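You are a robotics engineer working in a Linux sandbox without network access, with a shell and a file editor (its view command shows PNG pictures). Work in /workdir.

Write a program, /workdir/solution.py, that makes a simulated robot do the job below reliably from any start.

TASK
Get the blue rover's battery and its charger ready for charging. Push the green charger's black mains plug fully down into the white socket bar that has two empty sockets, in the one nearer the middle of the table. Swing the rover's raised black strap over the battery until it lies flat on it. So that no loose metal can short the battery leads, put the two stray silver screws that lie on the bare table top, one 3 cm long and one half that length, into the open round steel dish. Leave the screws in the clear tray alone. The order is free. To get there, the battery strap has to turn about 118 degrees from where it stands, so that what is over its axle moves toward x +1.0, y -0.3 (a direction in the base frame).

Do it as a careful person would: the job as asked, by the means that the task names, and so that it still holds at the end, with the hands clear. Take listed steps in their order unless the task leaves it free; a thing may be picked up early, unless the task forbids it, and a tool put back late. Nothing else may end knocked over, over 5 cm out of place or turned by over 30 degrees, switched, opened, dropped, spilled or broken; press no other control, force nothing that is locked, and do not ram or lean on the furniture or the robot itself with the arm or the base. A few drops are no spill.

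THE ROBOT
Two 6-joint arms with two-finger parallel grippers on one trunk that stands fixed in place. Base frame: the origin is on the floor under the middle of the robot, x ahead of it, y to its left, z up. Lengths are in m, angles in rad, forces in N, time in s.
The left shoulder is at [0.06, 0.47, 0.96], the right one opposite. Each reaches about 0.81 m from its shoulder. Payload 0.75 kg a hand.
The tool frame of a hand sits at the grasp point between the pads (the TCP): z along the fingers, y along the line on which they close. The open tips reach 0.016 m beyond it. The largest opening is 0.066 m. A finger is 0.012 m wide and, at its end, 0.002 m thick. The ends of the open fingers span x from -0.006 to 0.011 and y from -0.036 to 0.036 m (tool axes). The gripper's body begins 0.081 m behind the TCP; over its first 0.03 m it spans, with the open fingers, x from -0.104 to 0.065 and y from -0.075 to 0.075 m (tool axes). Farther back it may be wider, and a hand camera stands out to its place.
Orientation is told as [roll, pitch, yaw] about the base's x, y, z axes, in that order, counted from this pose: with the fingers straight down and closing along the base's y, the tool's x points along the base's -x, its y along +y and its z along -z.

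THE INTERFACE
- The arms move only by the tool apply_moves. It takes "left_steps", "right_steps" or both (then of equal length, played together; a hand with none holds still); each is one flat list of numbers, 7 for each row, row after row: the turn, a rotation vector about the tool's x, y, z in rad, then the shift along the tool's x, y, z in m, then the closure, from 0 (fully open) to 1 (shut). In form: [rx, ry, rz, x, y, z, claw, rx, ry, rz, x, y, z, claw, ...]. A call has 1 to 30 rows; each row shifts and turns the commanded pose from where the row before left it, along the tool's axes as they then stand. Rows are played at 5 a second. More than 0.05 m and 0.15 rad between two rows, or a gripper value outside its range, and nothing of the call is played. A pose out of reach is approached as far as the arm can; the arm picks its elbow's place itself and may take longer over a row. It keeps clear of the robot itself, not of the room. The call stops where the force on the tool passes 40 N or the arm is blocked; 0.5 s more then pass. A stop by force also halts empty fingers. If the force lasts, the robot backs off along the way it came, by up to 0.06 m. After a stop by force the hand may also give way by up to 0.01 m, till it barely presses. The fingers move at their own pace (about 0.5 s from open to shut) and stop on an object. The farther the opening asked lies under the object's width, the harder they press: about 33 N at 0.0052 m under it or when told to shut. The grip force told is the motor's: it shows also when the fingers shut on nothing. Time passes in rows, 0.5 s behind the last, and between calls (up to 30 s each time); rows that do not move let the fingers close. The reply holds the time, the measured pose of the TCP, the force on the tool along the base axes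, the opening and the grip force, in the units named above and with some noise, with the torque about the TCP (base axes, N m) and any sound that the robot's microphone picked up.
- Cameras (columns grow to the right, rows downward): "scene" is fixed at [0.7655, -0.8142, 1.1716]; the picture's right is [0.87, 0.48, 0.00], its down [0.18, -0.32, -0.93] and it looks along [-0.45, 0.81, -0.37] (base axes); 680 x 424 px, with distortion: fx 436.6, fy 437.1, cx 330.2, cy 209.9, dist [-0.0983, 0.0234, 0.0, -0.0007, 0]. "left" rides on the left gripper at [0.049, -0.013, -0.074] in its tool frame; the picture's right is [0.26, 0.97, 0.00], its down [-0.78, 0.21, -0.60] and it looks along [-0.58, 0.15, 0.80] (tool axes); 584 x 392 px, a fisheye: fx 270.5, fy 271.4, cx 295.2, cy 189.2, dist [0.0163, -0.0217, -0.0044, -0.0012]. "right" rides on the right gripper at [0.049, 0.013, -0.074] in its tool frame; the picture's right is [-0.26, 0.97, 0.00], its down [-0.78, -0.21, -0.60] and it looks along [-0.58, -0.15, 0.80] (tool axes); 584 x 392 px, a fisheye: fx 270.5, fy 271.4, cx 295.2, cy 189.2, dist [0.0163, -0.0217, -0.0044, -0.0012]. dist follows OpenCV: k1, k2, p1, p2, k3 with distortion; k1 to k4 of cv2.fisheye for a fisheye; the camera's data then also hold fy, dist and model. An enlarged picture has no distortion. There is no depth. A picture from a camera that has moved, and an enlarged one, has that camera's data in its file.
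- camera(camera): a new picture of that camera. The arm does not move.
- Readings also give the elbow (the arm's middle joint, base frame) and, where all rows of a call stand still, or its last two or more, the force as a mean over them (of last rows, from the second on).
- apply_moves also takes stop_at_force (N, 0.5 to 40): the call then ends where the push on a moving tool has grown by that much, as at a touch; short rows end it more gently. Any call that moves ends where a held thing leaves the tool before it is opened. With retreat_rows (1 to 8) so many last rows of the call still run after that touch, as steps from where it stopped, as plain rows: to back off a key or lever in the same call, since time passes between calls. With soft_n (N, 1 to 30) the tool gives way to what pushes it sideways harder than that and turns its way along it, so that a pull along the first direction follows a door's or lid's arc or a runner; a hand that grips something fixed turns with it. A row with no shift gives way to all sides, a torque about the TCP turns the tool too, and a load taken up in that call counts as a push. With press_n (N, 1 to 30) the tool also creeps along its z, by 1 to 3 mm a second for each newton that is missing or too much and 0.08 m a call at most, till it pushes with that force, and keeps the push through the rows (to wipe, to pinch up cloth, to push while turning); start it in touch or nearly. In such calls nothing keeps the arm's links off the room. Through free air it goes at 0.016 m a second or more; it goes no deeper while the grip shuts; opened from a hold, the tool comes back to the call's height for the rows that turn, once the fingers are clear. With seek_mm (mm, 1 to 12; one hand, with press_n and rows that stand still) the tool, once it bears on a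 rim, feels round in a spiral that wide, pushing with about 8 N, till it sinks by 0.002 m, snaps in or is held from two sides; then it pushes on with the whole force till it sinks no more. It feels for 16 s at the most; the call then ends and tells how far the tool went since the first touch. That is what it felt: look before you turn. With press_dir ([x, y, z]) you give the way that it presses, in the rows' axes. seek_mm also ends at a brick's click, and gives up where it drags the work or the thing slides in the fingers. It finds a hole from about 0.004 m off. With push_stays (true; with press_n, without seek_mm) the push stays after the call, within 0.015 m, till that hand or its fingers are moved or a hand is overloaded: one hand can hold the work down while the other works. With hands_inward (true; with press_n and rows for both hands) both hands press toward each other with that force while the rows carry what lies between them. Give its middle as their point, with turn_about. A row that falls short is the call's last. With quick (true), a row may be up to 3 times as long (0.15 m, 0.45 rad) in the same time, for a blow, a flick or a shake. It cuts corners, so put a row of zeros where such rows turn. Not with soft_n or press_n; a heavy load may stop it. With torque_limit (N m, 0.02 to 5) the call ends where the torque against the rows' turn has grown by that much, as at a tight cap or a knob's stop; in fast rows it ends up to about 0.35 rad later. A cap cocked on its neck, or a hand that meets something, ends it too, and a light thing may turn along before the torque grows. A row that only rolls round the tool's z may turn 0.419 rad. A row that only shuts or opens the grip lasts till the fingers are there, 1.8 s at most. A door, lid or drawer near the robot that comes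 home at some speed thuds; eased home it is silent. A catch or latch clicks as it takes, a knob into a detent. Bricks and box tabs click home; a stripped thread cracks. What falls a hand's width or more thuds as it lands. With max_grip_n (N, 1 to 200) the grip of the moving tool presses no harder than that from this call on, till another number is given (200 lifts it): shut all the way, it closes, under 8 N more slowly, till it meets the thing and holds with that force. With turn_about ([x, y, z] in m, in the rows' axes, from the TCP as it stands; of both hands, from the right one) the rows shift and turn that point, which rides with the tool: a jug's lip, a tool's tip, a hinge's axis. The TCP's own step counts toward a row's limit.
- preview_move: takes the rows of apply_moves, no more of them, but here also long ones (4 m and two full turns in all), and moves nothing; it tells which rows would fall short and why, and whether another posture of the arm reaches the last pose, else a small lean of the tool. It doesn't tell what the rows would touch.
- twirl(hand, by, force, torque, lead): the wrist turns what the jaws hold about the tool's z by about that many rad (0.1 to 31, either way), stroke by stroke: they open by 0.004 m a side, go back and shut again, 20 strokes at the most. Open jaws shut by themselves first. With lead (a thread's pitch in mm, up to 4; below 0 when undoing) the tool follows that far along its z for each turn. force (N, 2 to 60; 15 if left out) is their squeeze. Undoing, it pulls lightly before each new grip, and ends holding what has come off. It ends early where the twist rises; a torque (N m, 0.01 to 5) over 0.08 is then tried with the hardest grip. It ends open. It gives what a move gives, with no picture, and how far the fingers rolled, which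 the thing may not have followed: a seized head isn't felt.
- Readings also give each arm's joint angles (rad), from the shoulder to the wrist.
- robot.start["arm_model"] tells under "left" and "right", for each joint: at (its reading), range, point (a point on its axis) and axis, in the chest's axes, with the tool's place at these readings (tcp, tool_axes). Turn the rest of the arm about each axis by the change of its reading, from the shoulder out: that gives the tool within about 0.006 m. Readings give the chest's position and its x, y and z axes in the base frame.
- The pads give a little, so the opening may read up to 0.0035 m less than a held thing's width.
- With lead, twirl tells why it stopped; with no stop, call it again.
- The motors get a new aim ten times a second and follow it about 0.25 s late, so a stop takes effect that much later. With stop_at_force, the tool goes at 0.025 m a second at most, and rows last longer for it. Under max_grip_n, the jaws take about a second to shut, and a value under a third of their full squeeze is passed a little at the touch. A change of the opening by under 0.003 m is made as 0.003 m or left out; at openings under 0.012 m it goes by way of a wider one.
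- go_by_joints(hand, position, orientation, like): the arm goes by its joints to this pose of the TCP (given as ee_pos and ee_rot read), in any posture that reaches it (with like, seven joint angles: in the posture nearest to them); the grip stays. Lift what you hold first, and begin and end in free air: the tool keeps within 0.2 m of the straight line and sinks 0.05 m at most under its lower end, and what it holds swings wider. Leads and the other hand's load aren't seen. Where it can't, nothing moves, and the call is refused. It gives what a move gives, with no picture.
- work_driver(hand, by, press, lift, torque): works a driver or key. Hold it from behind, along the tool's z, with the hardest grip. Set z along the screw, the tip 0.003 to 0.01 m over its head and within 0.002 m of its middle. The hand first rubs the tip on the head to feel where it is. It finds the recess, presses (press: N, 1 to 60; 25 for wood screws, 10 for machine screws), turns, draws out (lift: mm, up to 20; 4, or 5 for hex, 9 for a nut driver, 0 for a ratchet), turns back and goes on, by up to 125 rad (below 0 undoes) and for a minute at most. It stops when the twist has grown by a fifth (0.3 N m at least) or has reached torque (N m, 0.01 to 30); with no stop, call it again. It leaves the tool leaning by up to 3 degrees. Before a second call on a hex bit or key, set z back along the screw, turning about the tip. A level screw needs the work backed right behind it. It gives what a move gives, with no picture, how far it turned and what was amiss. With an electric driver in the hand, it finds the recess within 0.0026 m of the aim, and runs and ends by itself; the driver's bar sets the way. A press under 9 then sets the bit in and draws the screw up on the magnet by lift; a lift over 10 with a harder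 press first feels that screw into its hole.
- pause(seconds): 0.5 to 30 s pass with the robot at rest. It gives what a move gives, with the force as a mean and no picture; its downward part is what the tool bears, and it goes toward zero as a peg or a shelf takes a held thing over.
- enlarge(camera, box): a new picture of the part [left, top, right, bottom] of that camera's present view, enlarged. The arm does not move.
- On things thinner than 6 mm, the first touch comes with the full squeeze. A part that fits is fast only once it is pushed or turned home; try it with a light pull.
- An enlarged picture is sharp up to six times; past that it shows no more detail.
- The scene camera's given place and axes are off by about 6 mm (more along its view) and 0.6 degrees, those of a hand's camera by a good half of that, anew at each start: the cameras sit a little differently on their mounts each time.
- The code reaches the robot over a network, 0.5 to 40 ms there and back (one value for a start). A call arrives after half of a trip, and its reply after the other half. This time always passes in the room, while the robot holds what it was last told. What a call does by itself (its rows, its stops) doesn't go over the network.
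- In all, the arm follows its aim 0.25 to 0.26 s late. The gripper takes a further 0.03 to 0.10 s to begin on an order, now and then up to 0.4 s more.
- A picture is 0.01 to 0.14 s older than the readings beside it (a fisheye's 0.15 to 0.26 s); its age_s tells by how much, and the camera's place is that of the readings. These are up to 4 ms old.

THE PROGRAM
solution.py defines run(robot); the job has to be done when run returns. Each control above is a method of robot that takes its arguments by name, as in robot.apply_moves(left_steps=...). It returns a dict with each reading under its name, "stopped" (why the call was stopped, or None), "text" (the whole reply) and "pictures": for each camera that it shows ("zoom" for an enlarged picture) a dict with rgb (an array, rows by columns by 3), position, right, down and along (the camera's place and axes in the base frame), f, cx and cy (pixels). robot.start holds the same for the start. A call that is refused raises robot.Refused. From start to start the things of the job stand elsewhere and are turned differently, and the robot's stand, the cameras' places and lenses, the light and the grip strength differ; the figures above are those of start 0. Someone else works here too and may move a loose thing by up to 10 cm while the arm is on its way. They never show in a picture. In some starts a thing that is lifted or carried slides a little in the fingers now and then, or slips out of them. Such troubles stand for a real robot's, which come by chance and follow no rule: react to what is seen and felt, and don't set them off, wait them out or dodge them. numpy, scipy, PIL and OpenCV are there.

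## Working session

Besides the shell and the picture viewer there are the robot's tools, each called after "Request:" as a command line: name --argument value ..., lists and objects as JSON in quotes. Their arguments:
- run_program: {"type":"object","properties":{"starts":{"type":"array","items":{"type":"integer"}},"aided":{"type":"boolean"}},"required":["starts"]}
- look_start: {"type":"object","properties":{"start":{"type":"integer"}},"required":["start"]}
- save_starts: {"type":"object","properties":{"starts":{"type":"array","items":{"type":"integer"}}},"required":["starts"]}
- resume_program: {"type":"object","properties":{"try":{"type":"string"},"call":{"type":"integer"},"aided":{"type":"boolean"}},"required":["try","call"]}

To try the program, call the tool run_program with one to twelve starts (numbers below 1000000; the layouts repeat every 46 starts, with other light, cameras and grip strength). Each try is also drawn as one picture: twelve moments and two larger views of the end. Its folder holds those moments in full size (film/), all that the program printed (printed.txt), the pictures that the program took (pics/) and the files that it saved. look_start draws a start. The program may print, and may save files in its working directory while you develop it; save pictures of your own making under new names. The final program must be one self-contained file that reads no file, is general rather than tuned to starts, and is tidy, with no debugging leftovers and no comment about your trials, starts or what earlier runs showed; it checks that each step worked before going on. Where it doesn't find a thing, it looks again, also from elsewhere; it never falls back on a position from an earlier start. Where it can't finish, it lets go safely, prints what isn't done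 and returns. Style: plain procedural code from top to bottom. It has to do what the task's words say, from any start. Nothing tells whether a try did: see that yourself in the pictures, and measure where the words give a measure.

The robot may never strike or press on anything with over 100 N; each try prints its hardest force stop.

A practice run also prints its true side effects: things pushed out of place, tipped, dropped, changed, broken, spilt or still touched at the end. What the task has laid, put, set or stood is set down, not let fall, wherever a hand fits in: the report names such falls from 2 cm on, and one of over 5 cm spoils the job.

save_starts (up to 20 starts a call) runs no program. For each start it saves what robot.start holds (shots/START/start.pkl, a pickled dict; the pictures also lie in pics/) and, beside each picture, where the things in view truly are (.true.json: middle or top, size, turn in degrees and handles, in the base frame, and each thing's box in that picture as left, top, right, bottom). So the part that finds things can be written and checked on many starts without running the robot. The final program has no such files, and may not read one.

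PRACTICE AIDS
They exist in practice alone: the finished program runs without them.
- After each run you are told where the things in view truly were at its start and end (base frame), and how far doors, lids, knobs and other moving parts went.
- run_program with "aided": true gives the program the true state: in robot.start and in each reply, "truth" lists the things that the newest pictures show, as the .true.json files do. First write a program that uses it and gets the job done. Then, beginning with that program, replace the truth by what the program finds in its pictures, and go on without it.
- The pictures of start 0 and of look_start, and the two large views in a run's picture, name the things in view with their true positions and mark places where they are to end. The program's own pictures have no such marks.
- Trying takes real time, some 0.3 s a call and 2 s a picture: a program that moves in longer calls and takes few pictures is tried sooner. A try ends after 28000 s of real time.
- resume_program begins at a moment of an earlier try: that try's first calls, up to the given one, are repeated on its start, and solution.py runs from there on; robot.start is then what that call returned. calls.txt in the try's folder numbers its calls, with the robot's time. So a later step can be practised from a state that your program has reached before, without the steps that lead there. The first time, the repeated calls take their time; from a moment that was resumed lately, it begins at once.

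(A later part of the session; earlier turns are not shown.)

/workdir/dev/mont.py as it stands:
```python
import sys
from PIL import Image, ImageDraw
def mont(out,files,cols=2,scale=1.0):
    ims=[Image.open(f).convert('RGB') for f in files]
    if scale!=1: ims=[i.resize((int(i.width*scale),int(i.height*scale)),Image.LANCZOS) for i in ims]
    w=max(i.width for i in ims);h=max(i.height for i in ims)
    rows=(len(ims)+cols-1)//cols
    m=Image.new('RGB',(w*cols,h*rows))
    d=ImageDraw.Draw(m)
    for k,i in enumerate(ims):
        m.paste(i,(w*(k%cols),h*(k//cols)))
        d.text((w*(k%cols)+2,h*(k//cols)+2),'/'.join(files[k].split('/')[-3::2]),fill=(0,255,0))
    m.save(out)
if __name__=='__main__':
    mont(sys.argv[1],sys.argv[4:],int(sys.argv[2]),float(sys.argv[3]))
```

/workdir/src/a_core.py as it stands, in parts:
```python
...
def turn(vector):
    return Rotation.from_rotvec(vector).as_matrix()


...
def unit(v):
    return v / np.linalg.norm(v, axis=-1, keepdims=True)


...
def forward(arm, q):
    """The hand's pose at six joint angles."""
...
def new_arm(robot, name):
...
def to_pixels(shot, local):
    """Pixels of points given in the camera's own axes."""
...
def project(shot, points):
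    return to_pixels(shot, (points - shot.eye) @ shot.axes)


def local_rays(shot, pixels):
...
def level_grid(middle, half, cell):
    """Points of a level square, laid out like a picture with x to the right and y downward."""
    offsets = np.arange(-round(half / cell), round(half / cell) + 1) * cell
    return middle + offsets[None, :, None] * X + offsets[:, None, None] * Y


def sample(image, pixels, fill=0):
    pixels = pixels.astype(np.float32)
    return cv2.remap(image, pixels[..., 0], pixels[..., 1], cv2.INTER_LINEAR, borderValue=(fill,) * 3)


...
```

View /workdir/dev/a.png

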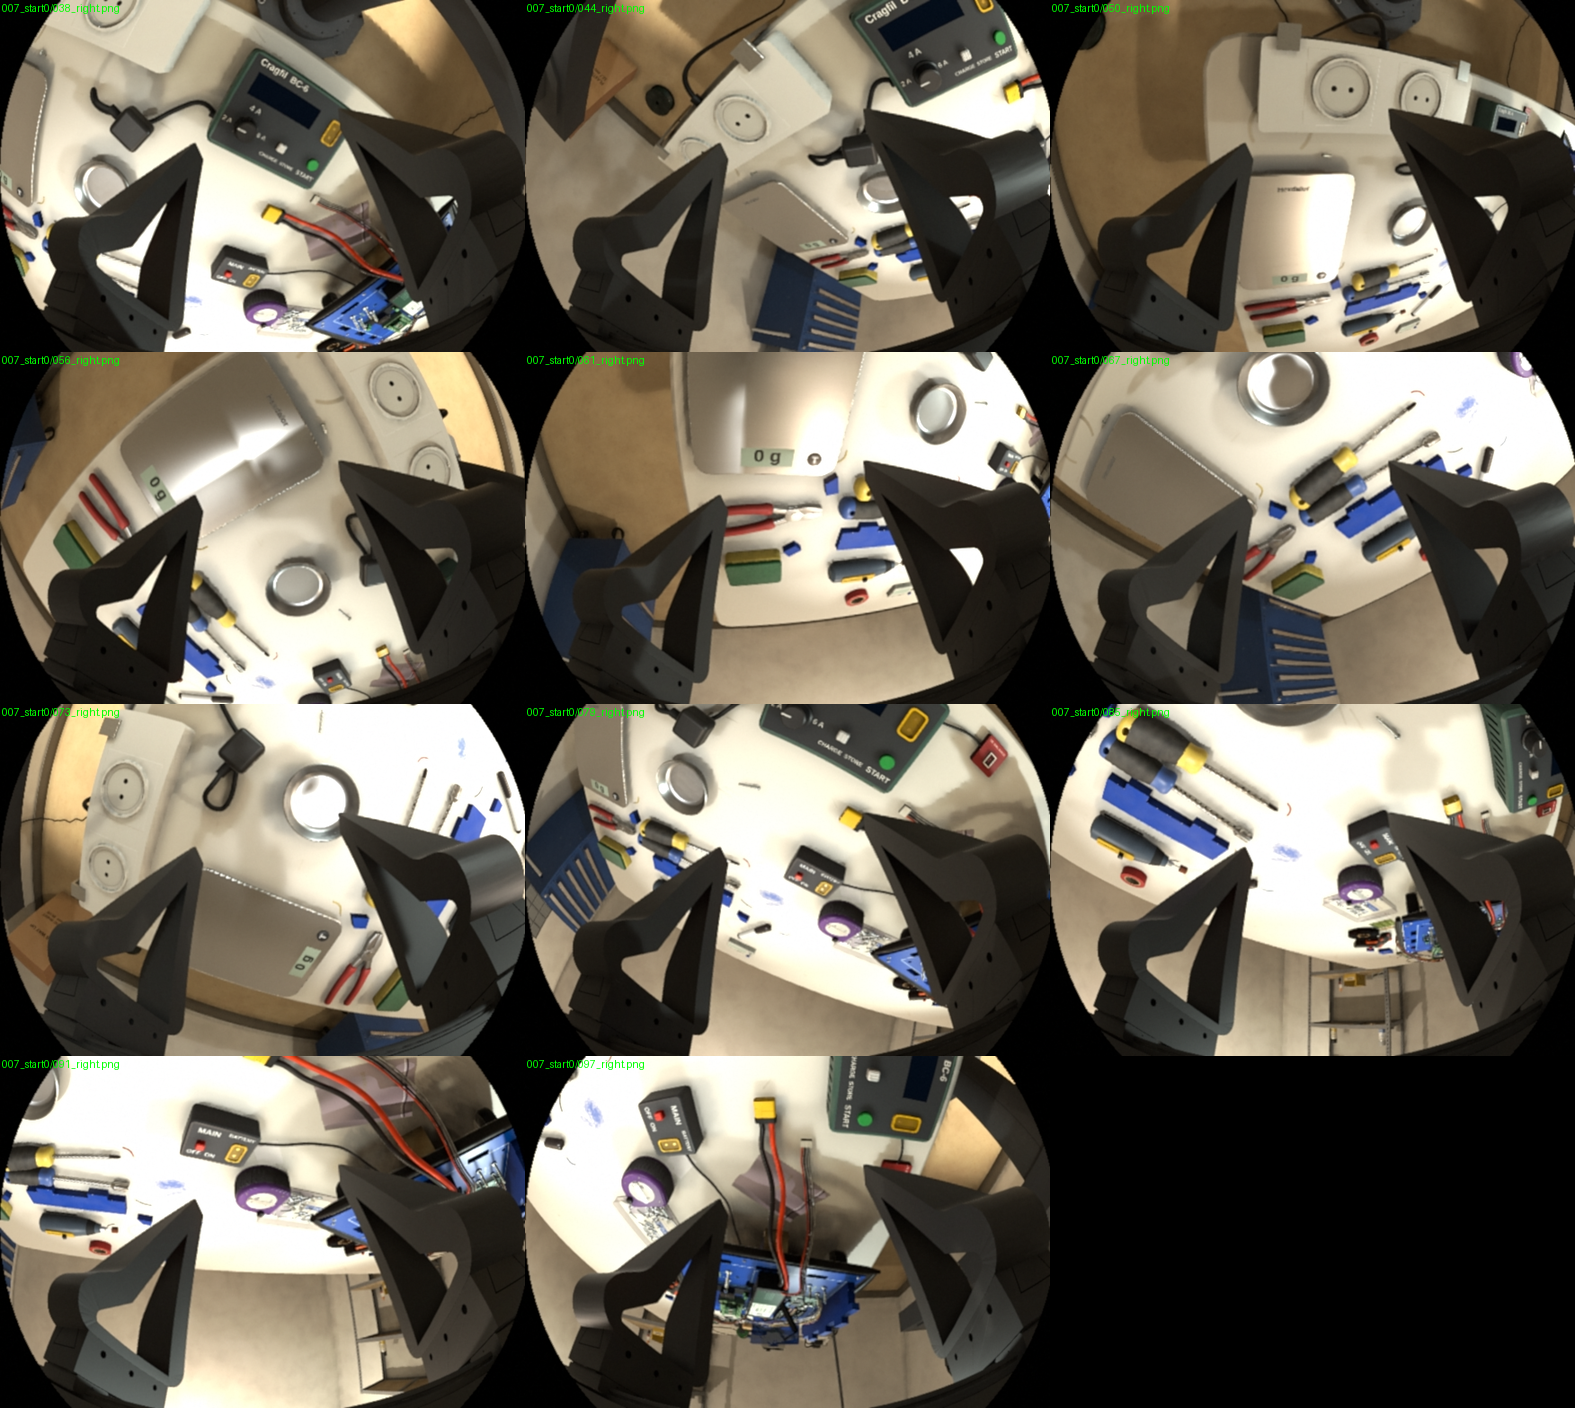

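View /workdir/dev/b.png

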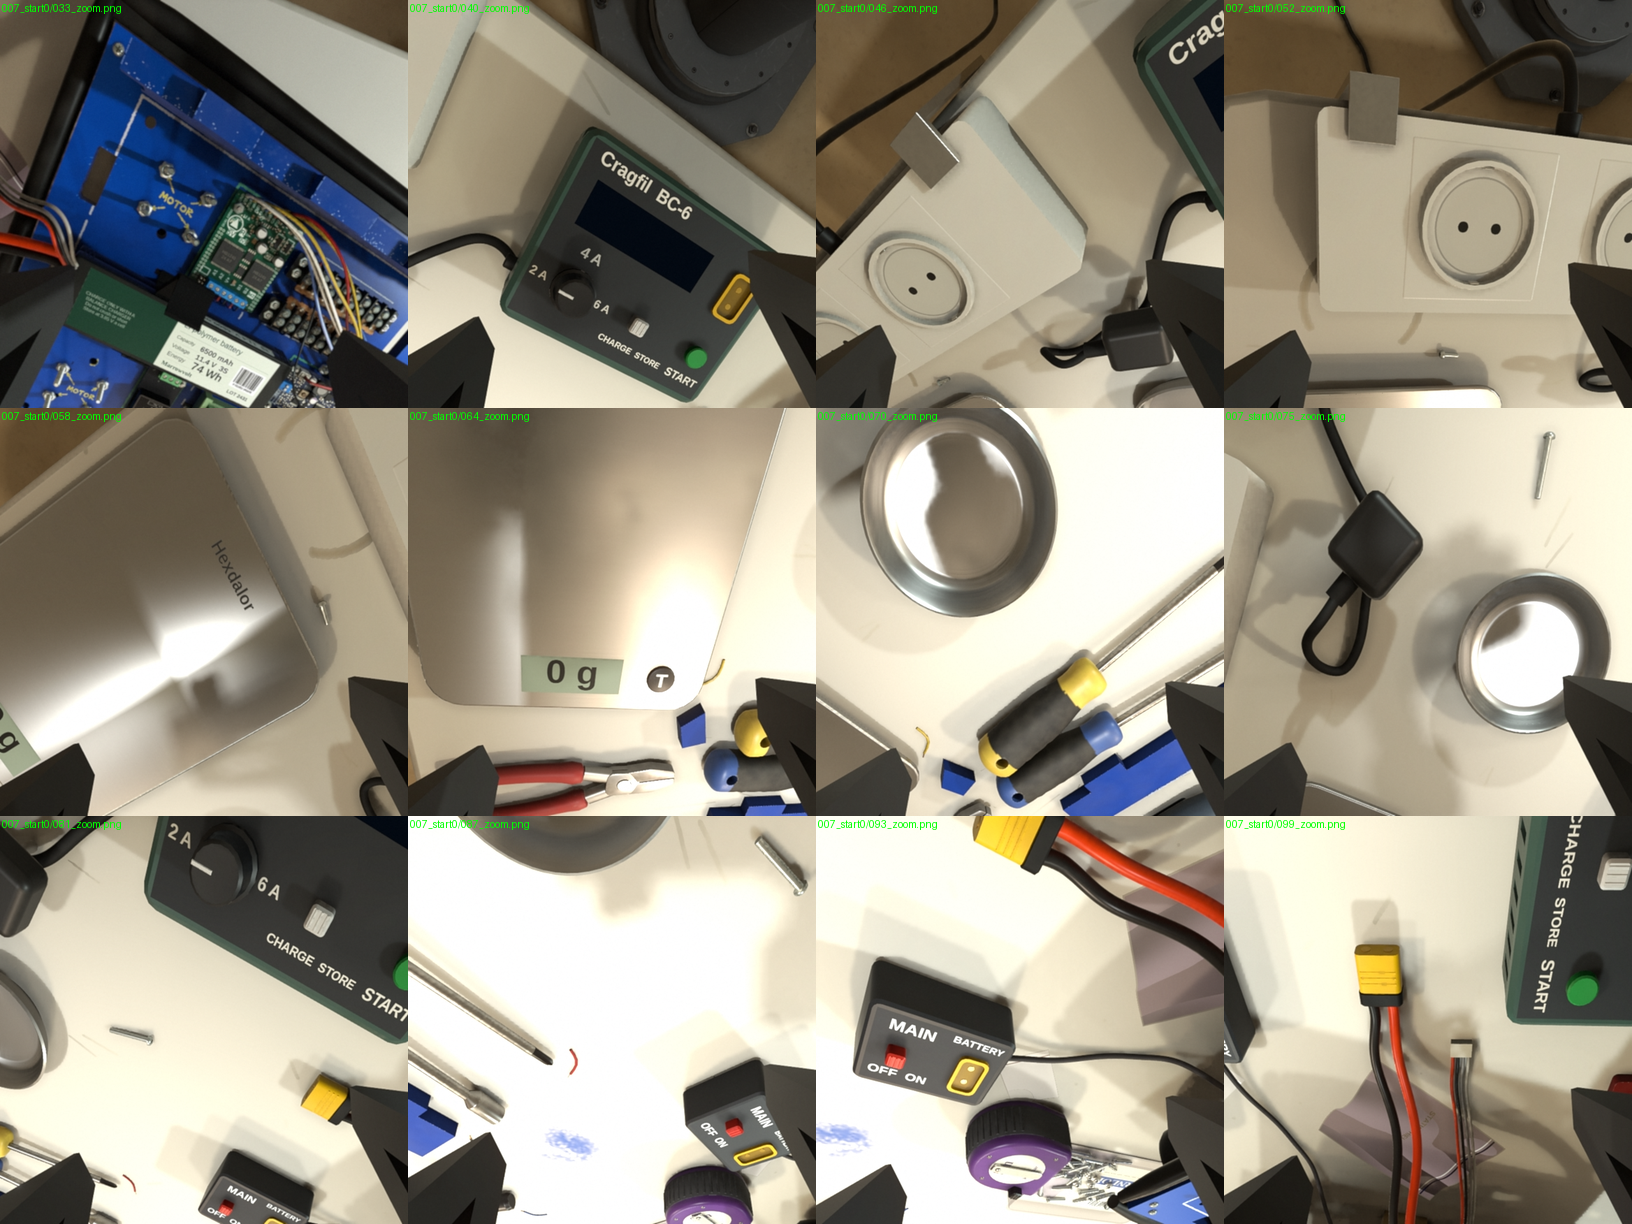

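```bash
cd /workdir && cat > src/b_calib.py <<'EOF'


# ---------------------------------------------------------------- calibration

def grey(rgb):
    return rgb.mean(axis=2, dtype=np.float32)


def finger_corners(shots):
    """The pixels of the open fingers' near corners, and the mask of what the hand leaves in view.

    The fingers are what stays dark in all pictures.
    """
    brightest = np.sort([grey(shot.rgb) for shot in shots], axis=0)[-2:].mean(axis=0)
    height, width = brightest.shape
    level = 0.62 * np.median(brightest[height // 8:height // 2, width // 3:2 * width // 3])
    fine = cv2.resize(brightest, None, fx=4, fy=4, interpolation=cv2.INTER_CUBIC)[:height * 3]
    dark = cv2.morphologyEx((fine < level).astype(np.uint8), cv2.MORPH_OPEN, np.ones((3, 3)))
    labels = ndimage.label(dark)[0]
    rows, columns = np.nonzero(np.isin(labels, labels[-1]) & (labels > 0))
    pixels = (np.column_stack([columns, rows]) + 0.5) / 4 - 0.5
    corners = []
    for side in (-1, 1):
        inward = side * (width / 2 - pixels[:, 0])
        near = pixels[(-130 < inward) & (inward < 0) & (pixels[:, 1] > 70)]
        corners.append(near[np.argsort(near @ [side * 0.7, 1.0])[:3]].mean(axis=0))
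    return np.array(corners), cv2.erode((brightest > level).astype(np.uint8), np.ones((9, 9)))


def features(shot, in_view, middle):
    """SIFT points of a picture, taken from its view from above: their places there, rays and descriptors."""
    grid = level_grid(middle, 0.3, 0.0008)
    pixels = project(shot, grid).astype(np.float32)
    above = cv2.cvtColor(sample(shot.rgb, pixels), cv2.COLOR_RGB2GRAY)
    near = np.linalg.norm(grid - shot.eye, axis=-1) < 0.55
    points, descriptors = cv2.SIFT_create(1500, contrastThreshold=0.02).detectAndCompute(
        above, (sample(in_view, pixels) * near).astype(np.uint8))
    places = np.array([point.pt for point in points])
    return places * 0.0008, local_rays(shot, sample(pixels, places[None])[0]), descriptors


def matched_rays(shots, in_view, middle):
    """For points seen in two pictures: both pictures' numbers and both rays."""
    found = [features(shot, in_view, middle) for shot in shots]
    numbers, rays = [], []
    for i, j in zip(*np.triu_indices(len(shots), 1)):
        pairs = np.array([(best.queryIdx, best.trainIdx)
                          for best, second in cv2.BFMatcher().knnMatch(found[i][2], found[j][2], k=2)
                          if best.distance < 0.7 * second.distance], int).reshape(-1, 2)
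        pairs = pairs[np.linalg.norm(found[i][0][pairs[:, 0]] - found[j][0][pairs[:, 1]], axis=1) < 0.07][:, :]
        if len(pairs) >= 8:
            pairs = pairs[::len(pairs) // 80 + 1]
            numbers += [(i, j)] * len(pairs)
            rays += list(np.stack([found[i][1][pairs[:, 0]], found[j][1][pairs[:, 1]]], axis=1))
    return np.array(numbers), np.array(rays)


def calibrate(arm, shots, middle):
    """Finds the joints' offsets and the camera's seat that make all pictures agree."""
    corners, in_view = finger_corners(shots)
    numbers, rays = matched_rays(shots, in_view, middle)
    seat, seat_axes = arm.mount
    corner_points = np.array([[FINGER_CORNER[0], side * FINGER_CORNER[1], FINGER_CORNER[2]] for side in (-1, 1)])
    spread = np.r_[[0.03] * 6, [0.004] * 3, [0.006] * 3, [0.0015] * 6 * len(shots)]

    def mount(x):
        return seat + x[6:9], turn(x[9:12]) @ seat_axes

    def misses(x):
        place, axes = mount(x)
        hands = [forward(arm, shot.readings + x[:6] + play) for shot, play in zip(shots, x[12:].reshape(-1, 6))]
        eyes = np.array([tip + rot @ place for tip, rot in hands])[numbers]
        sights = np.einsum("npij,npj->npi", np.array([rot @ axes for _, rot in hands])[numbers], rays)
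        across = np.cross(unit(eyes[:, 1] - eyes[:, 0])[:, None], sights)
        return np.sum(across[:, 0] * sights[:, 1], axis=1) / np.sqrt(np.sum(across ** 2, axis=(1, 2))) * shots[0].focal[0]

    def residuals(y, scale):
        x = np.r_[y, np.zeros(len(spread) - len(y))] * spread
        place, axes = mount(x)
        seen = to_pixels(shots[0], (corner_points - place) @ axes)
        miss = misses(x) / scale
        return np.r_[np.sign(miss) * np.sqrt(np.log1p(miss ** 2)) * 0.7, (seen - corners).ravel() * FW, y]

    y = np.zeros(12)
    for scale in (10.0, 3.0, 1.0):
        y = least_squares(residuals, y, args=(scale,), max_nfev=15).x
    x = least_squares(residuals, np.r_[y, np.zeros(6 * len(shots))], args=(0.5,), max_nfev=10).x * spread
    arm.aim = arm.aim + x[:6] - arm.offset
    arm.offset, arm.mount, arm.in_view = x[:6], mount(x), in_view
    arm.dbg = dict(x=x, y=y*spread[:12], n=len(numbers), med=np.median(np.abs(misses(x))), corners=corners)
    return np.mean(np.abs(misses(x)) < 1.0) > 0.5
EOF
cat > dev/env.py <<'EOF'
import sys,pickle,time,glob,os,types
sys.path.insert(0,'/workdir/dev')
import numpy as np
np.set_printoptions(linewidth=200,suppress=True,precision=2)
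def load(*parts):
    m=types.ModuleType('sol')
    for p in parts: exec(compile(open(f'/workdir/src/{p}.py').read(),p,'exec'),m.__dict__)
    return m
def fake(m,start,name):
    return m.new_arm(types.SimpleNamespace(start=start),name)
EOF
cat > dev/t2.py <<'EOF'
from env import *
m=load('a_core','b_calib'); m.FINGER_CORNER=(0.006,0.034,0); m.FW=0.0
out={}
for d in sorted(glob.glob('/workdir/runs/007_*')):
    T=pickle.load(open(d+'/tour.pkl','rb'))
    print(d,'E std',np.std(T['E'],0)*1000,'mean',np.mean(T['E'],0)*1000)
    for name,shots,mid in(('right',T['R'],(0.58,-0.2,0.76)),('left',T['L'][:-1],(0.55,0.22,0.83))):
        a=fake(m,T['start'],name);t=time.time();ok=m.calibrate(a,shots,np.array(mid));g=a.dbg
        rays=m.local_rays(shots[0],g['corners'])@a.mount[1].T
        # points on rays at equal x,z and y=+-w
        from scipy.optimize import least_squares
        s=least_squares(lambda v:np.r_[(a.mount[0]+rays[0]*v[0]-a.mount[0]-rays[1]*v[1])@[0,0,1]*1000,(np.linalg.norm(rays[0]*v[0]-rays[1]*v[1])-0.068)*1000],[0.1,0.1]).x
        P=a.mount[0]+rays*s[:,None];e=m.unit(P[1]-P[0]);mid_=P.mean(0)
        print(name,ok,g['n'],'med %.2f t %.1f'%(g['med'],time.time()-t),g['x'][:12]*1000,'corners',g['corners'].ravel(),'mid(x,y,z)',np.array([mid_@np.cross(e,[0,0,1]),mid_@e,mid_[2]])*1000,'roll %.1f'%np.degrees(e[0]))
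EOF
cd dev && python3 t2.py
```

```text
/workdir/runs/007_start0 E std [ 1.69  7.29 10.27  2.92  7.73  4.46] mean [ 0.19 -4.4  -2.72 -0.62  0.46  0.47]
right True 560 med 0.23 t 4.2 [ -0.     7.23   1.12 -38.48 -12.13   4.16   4.92   1.39  -6.74   2.42  -0.15   0.14] corners [216.54 159.38 376.62 121.38] mid(x,y,z) [7.17 0.2  1.8 ] roll 0.1
left True 839 med 0.17 t 3.3 [ -0.    11.13  -0.36  15.19   1.66 -48.13   3.15   0.77  -0.78  -5.98  -4.34   1.74] corners [218.54 101.62 377.96 160.88] mid(x,y,z) [10.38  0.46  4.51] roll -7.4
/workdir/runs/007_start1 E std [1.43 5.78 8.07 3.27 4.73 2.97] mean [-0.46 -3.86 -5.9   0.91  2.25 -0.06]
right True 556 med 0.20 t 4.1 [ -0.    -3.59  -4.24 -20.15  41.78  27.26   3.08   0.87  -5.82  -1.57   1.17   1.08] corners [214.04 155.62 375.46 116.38] mid(x,y,z) [7.05 0.27 2.31] roll 0.1
left True 811 med 0.19 t 3.6 [  0.     4.26 -10.48 -59.77  19.31 -40.15   3.35   1.85  -1.2   -0.21   0.4    1.31] corners [209.88 119.38 375.12 159.88] mid(x,y,z) [6.82 0.53 3.41] roll -0.5
/workdir/runs/007_start13 E std [1.86 5.25 8.85 3.   5.1  3.57] mean [-0.01 -4.59 -3.22  0.03 -0.88  0.13]
right True 444 med 0.22 t 3.6 [  0.   -12.13   0.13 -30.23 -10.61 -64.57  -0.93   4.11  -0.63  -2.45  -5.59  -3.06] corners [198.54 157.88 369.12 115.38] mid(x,y,z) [ 7.13 -0.33  0.98] roll 0.1
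left True 964 med 0.18 t 3.0 [-0.   -5.72 -5.38 19.64  8.46 15.09  0.94 -1.25 -1.31 -4.86 -2.07 -0.5 ] corners [216.79 116.96 384.96 157.88] mid(x,y,z) [7.17 0.44 1.61] roll -0.2
/workdir/runs/007_start28 E std [1.51 4.59 8.09 2.6  5.46 3.08] mean [ 0.14 -4.95 -3.75  0.54 -0.9  -0.02]
right True 512 med 0.17 t 3.0 [ -0.    -4.25   2.74  58.44  19.34 -53.61  -3.74   0.96   4.32   2.92  -1.15  -2.35] corners [202.12 154.62 382.62 109.79] mid(x,y,z) [7.74 0.06 1.92] roll 0.5
left True 924 med 0.16 t 3.1 [ -0.     1.84   2.96 -32.46  19.93  11.01   0.09   0.04  -1.97  -0.67  -6.15  -0.45] corners [214.62 113.04 382.38 153.21] mid(x,y,z) [7.33 0.45 1.96] roll 0.2
/workdir/runs/007_start3 E std [ 2.66  7.74 13.31  2.96  8.56  3.37] mean [-0.01 -3.63 -6.49  0.41  0.75  0.75]
right True 1108 med 0.15 t 3.6 [ -0.     8.27  -9.21  28.46 -24.72  -2.29  -1.41  -2.17  -2.91  -5.23  -0.71   0.1 ] corners [209.62 148.96 378.46 106.12] mid(x,y,z) [7.4  0.18 2.78] roll 0.4
left True 920 med 0.20 t 3.0 [  0.   -10.83  -1.1  -12.08  12.94  34.8    2.06  -1.32   1.17  -4.17   1.31  -1.3 ] corners [209.62 123.04 381.71 164.88] mid(x,y,z) [7.32 0.28 1.11] roll -0.5
/workdir/runs/007_start4 E std [1.76 3.81 8.06 3.2  5.33 2.76] mean [-0.26 -3.95 -3.7   0.43 -0.62 -0.71]
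right True 1194 med 0.14 t 5.4 [ -0.    -1.92   1.94 -10.57  22.62  16.04   0.46   5.05  -4.73   0.95   1.41   0.09] corners [201.12 161.62 363.12 120.96] mid(x,y,z) [ 6.92 -0.07  1.26] roll 0.3
left True 895 med 0.21 t 5.2 [ -0.     8.4   -4.58 -39.91 -59.47 -76.85  -2.92   0.12  -1.96   3.18  -1.89   3.14] corners [214.04 106.88 382.88 149.62] mid(x,y,z) [7.8  0.04 2.18] roll -0.7
/workdir/runs/007_start5 E std [2.1  4.82 9.15 2.52 4.42 3.9 ] mean [ 0.27 -4.74 -1.82  0.2  -0.47  0.22]
right True 900 med 0.19 t 6.2 [  0.     4.81  -1.56  62.12 -23.48 -13.28   7.25   0.61  -9.11  -1.72  -3.05  -0.4 ] corners [218.12 161.38 375.88 122.88] mid(x,y,z) [ 6.98 -0.07  3.36] roll 0.5
left True 1057 med 0.18 t 5.3 [ -0.     7.21 -10.41  72.35 -46.26  22.81  -5.14   1.13   1.7    1.78  -3.9   -0.88] corners [210.88 105.38 386.96 148.71] mid(x,y,z) [7.18 0.52 2.31] roll 0.1
/workdir/runs/007_start8 E std [1.8  6.19 9.63 3.12 6.44 4.2 ] mean [-0.12 -3.71 -5.67  0.77  0.27 -0.03]
right True 589 med 0.22 t 5.7 [  0.    -0.94   5.45  38.05  -1.4  -11.01   2.4    2.98   0.67  -1.27   5.76  -0.69] corners [200.54 167.38 370.79 125.62] mid(x,y,z) [ 7.   -0.37  1.17] roll 0.3
left True 917 med 0.21 t 4.3 [  0.     7.73  -4.36  41.92 -42.69 -75.91  -1.67  -0.65  -1.94  -0.26   0.89   3.15] corners [215.54 107.12 384.38 149.62] mid(x,y,z) [7.29 0.64 2.08] roll -0.5
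```

```bash
cd /workdir && python3 dev/mont.py dev/a.png 3 0.9 runs/007_start0/pics/0[0-3]*_left.png && python3 dev/mont.py dev/b.png 4 0.7 runs/007_start*/pics/033_zoom.png runs/007_start*/pics/03[245]_zoom.png; ls runs/003_start0/pics/*.png
```

```text
runs/003_start0/pics/000_left.png
runs/003_start0/pics/000_right.png
runs/003_start0/pics/000_scene.png
runs/003_start0/pics/001_zoom.png
runs/003_start0/pics/002_zoom.png
runs/003_start0/pics/003_zoom.png
runs/003_start0/pics/004_zoom.png
runs/003_start0/pics/005_zoom.png
runs/003_start0/pics/007_right.png
runs/003_start0/pics/009_right.png
runs/003_start0/pics/010_zoom.png
runs/003_start0/pics/016_right.png
runs/003_start0/pics/017_zoom.png
runs/003_start0/pics/019_right.png
runs/003_start0/pics/022_left.png
runs/003_start0/pics/024_left.png
runs/003_start0/pics/025_zoom.png
runs/003_start0/pics/027_left.png
runs/003_start0/pics/028_zoom.png
```

View /workdir/dev/a.png

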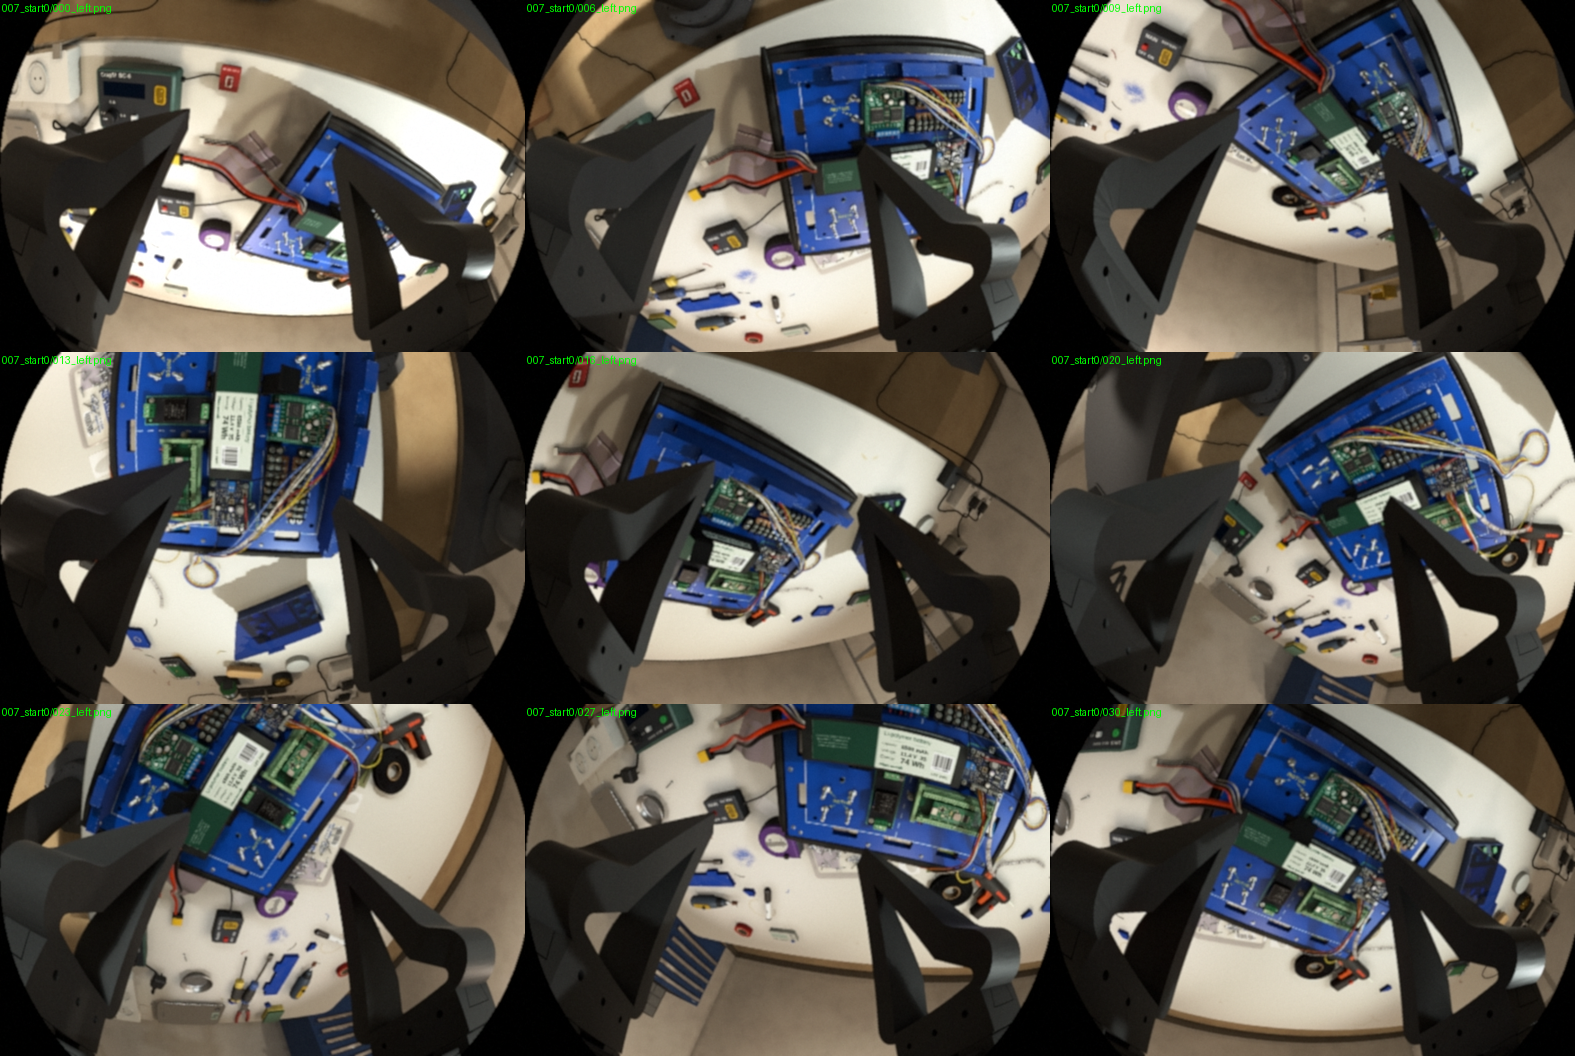

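View /workdir/dev/b.png

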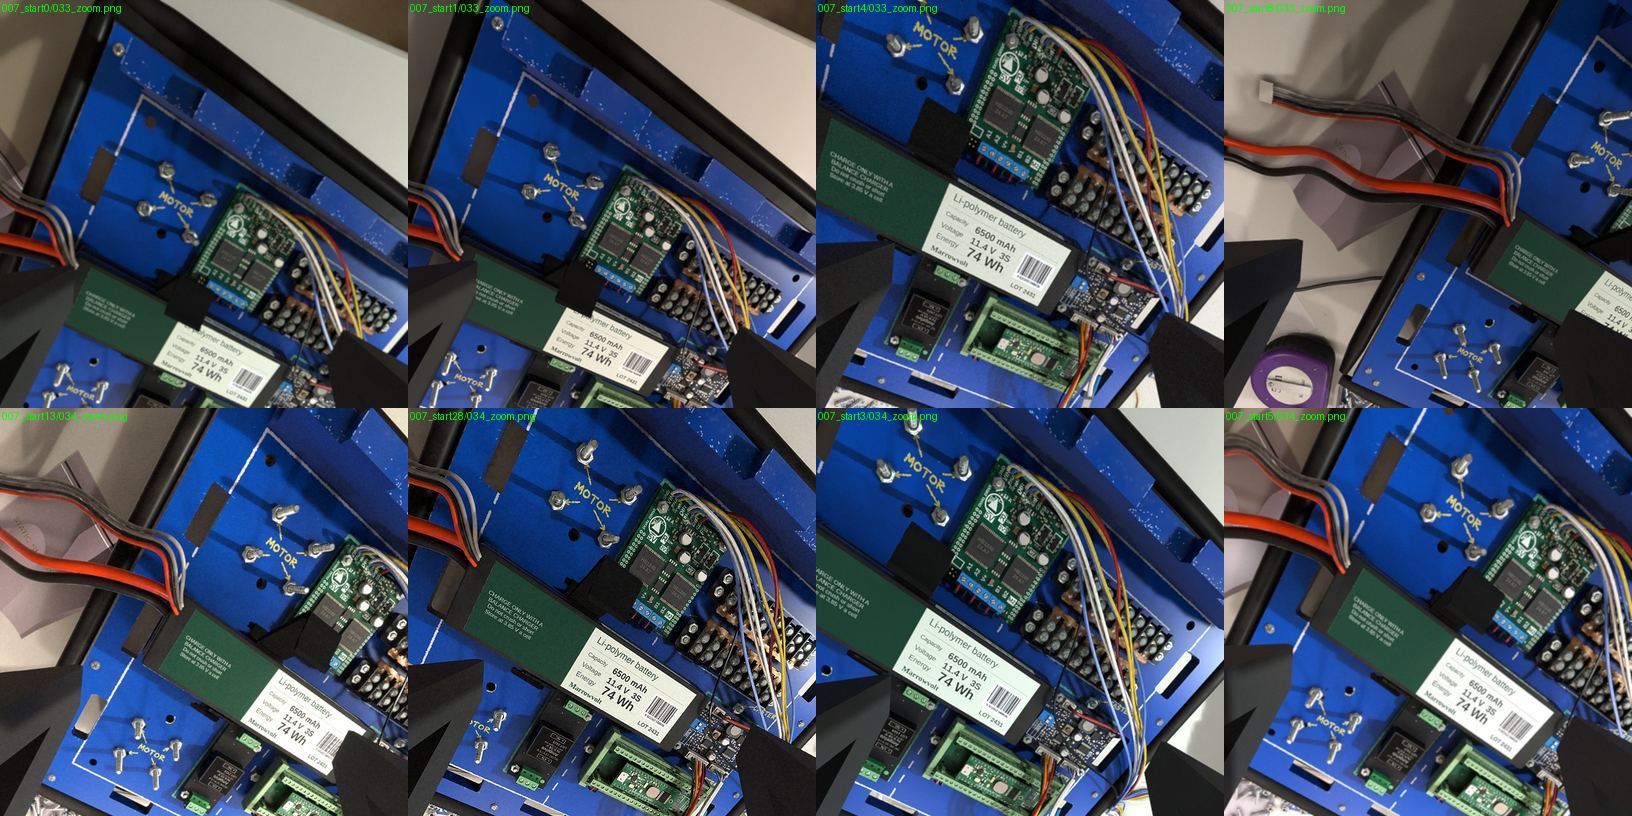

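```bash
cd /workdir && python3 dev/mont.py dev/a.png 3 0.85 runs/003_start0/pics/00[1-5]_zoom.png runs/003_start0/pics/01[07]_zoom.png runs/003_start0/pics/02[58]_zoom.png; python3 - <<'EOF'
import pickle,glob
for d in sorted(glob.glob('runs/007_*')):
    T=pickle.load(open(d+'/calls.pkl','rb'))[2]
    print(d,[(k,T[k].get('centre'),T[k].get('yaw'),T[k].get('now')) for k in T if k in('battery strap','socket','battery','rover battery')])
print(list(T))
for k in T:
    if 'batt' in k and 'lead' not in k: print(T[k])
EOF
```

```text
runs/007_start0 [('socket', [0.402, -0.31, 0.768], 90.0, None), ('battery strap', [0.522, 0.259, 0.88], None, 120.0), ('rover battery', [0.566, 0.268, 0.839], 75.0, None)]
runs/007_start1 [('socket', [0.402, -0.31, 0.768], 90.0, None), ('battery strap', [0.522, 0.259, 0.88], None, 120.0), ('rover battery', [0.566, 0.267, 0.839], 75.0, None)]
runs/007_start13 [('socket', [0.352, -0.26, 0.768], 90.0, None), ('battery strap', [0.472, 0.309, 0.88], None, 120.0), ('rover battery', [0.516, 0.317, 0.839], 75.0, None)]
runs/007_start28 [('socket', [0.352, -0.31, 0.768], 90.0, None), ('battery strap', [0.472, 0.259, 0.88], None, 120.0), ('rover battery', [0.516, 0.268, 0.839], 75.0, None)]
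runs/007_start3 [('socket', [0.352, -0.36, 0.768], 90.0, None), ('battery strap', [0.472, 0.209, 0.88], None, 120.0), ('rover battery', [0.516, 0.217, 0.839], 75.0, None)]
runs/007_start4 [('socket', [0.352, -0.36, 0.768], 90.0, None), ('battery strap', [0.472, 0.209, 0.88], None, 120.0), ('rover battery', [0.516, 0.218, 0.839], 75.0, None)]
runs/007_start5 [('socket', [0.352, -0.31, 0.768], 90.0, None), ('battery strap', [0.472, 0.259, 0.88], None, 120.0), ('rover battery', [0.516, 0.267, 0.839], 75.0, None)]
runs/007_start8 [('socket', [0.352, -0.21, 0.768], 90.0, None), ('battery strap', [0.472, 0.359, 0.88], None, 120.0), ('rover battery', [0.516, 0.367, 0.839], 75.0, None)]
['battery charger plug', 'socket', 'battery strap', 'long screw', 'steel parts dish', 'short screw', 'charge current dial', 'charger mode switch', 'battery charger cord', 'battery charger', 'start button', 'balance board lead', 'motor nut', 'balance wire', 'balance board', 'battery power lead', 'battery return lead', 'rover battery', 'controller module', 'rover chassis', 'drive wheel', 'slotted wall panel', 'timber stand', 'caster nut', 'kitchen scale', 'kitchen scale tare button', 'plastic offcut', 'pliers', 'cross screwdriver', 'nut driver', 'wire offcut', 'yellow battery plug', 'main switch', 'switch box', 'fresh-cut side panel']
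{'name': 'battery charger plug', 'centre': [0.45, -0.195, 0.761], 'size': [0.036, 0.04, 0.043], 'yaw': 15.0, 'tilt': 3, 'foot_top_z': [0.739, 0.784]}
{'name': 'battery strap', 'centre': [0.472, 0.359, 0.88], 'handles': [[0.468, 0.36, 0.903]], 'moves': 'turns', 'axis': [-0.26, -0.97, 0.0], 'pivot': [0.487, 0.355, 0.853], 'now': 120.0, 'shut_open': [-3.0, 170.0]}
{'name': 'battery charger cord', 'centre': [0.448, -0.159, 0.753], 'corners': [[0.412, -0.058, 0.754], [0.467, -0.244, 0.774], [0.467, -0.244, 0.774], [0.415, -0.052, 0.758]], 'top_z': 0.781}
{'name': 'battery charger', 'centre': [0.385, 0.015, 0.762], 'size': [0.135, 0.105, 0.045], 'yaw': 90.0, 'tilt': 0, 'foot_top_z': [0.74, 0.785]}
{'name': 'rover battery', 'centre': [0.516, 0.367, 0.839], 'size': [0.164, 0.046, 0.028], 'yaw': 75.0, 'tilt': 0, 'foot_top_z': [0.825, 0.853]}
{'name': 'yellow battery plug', 'centre': [0.5, 0.079, 0.747], 'size': [0.012, 0.023, 0.027], 'yaw': -90.0, 'tilt': 92, 'foot_top_z': [0.74, 0.753]}
```

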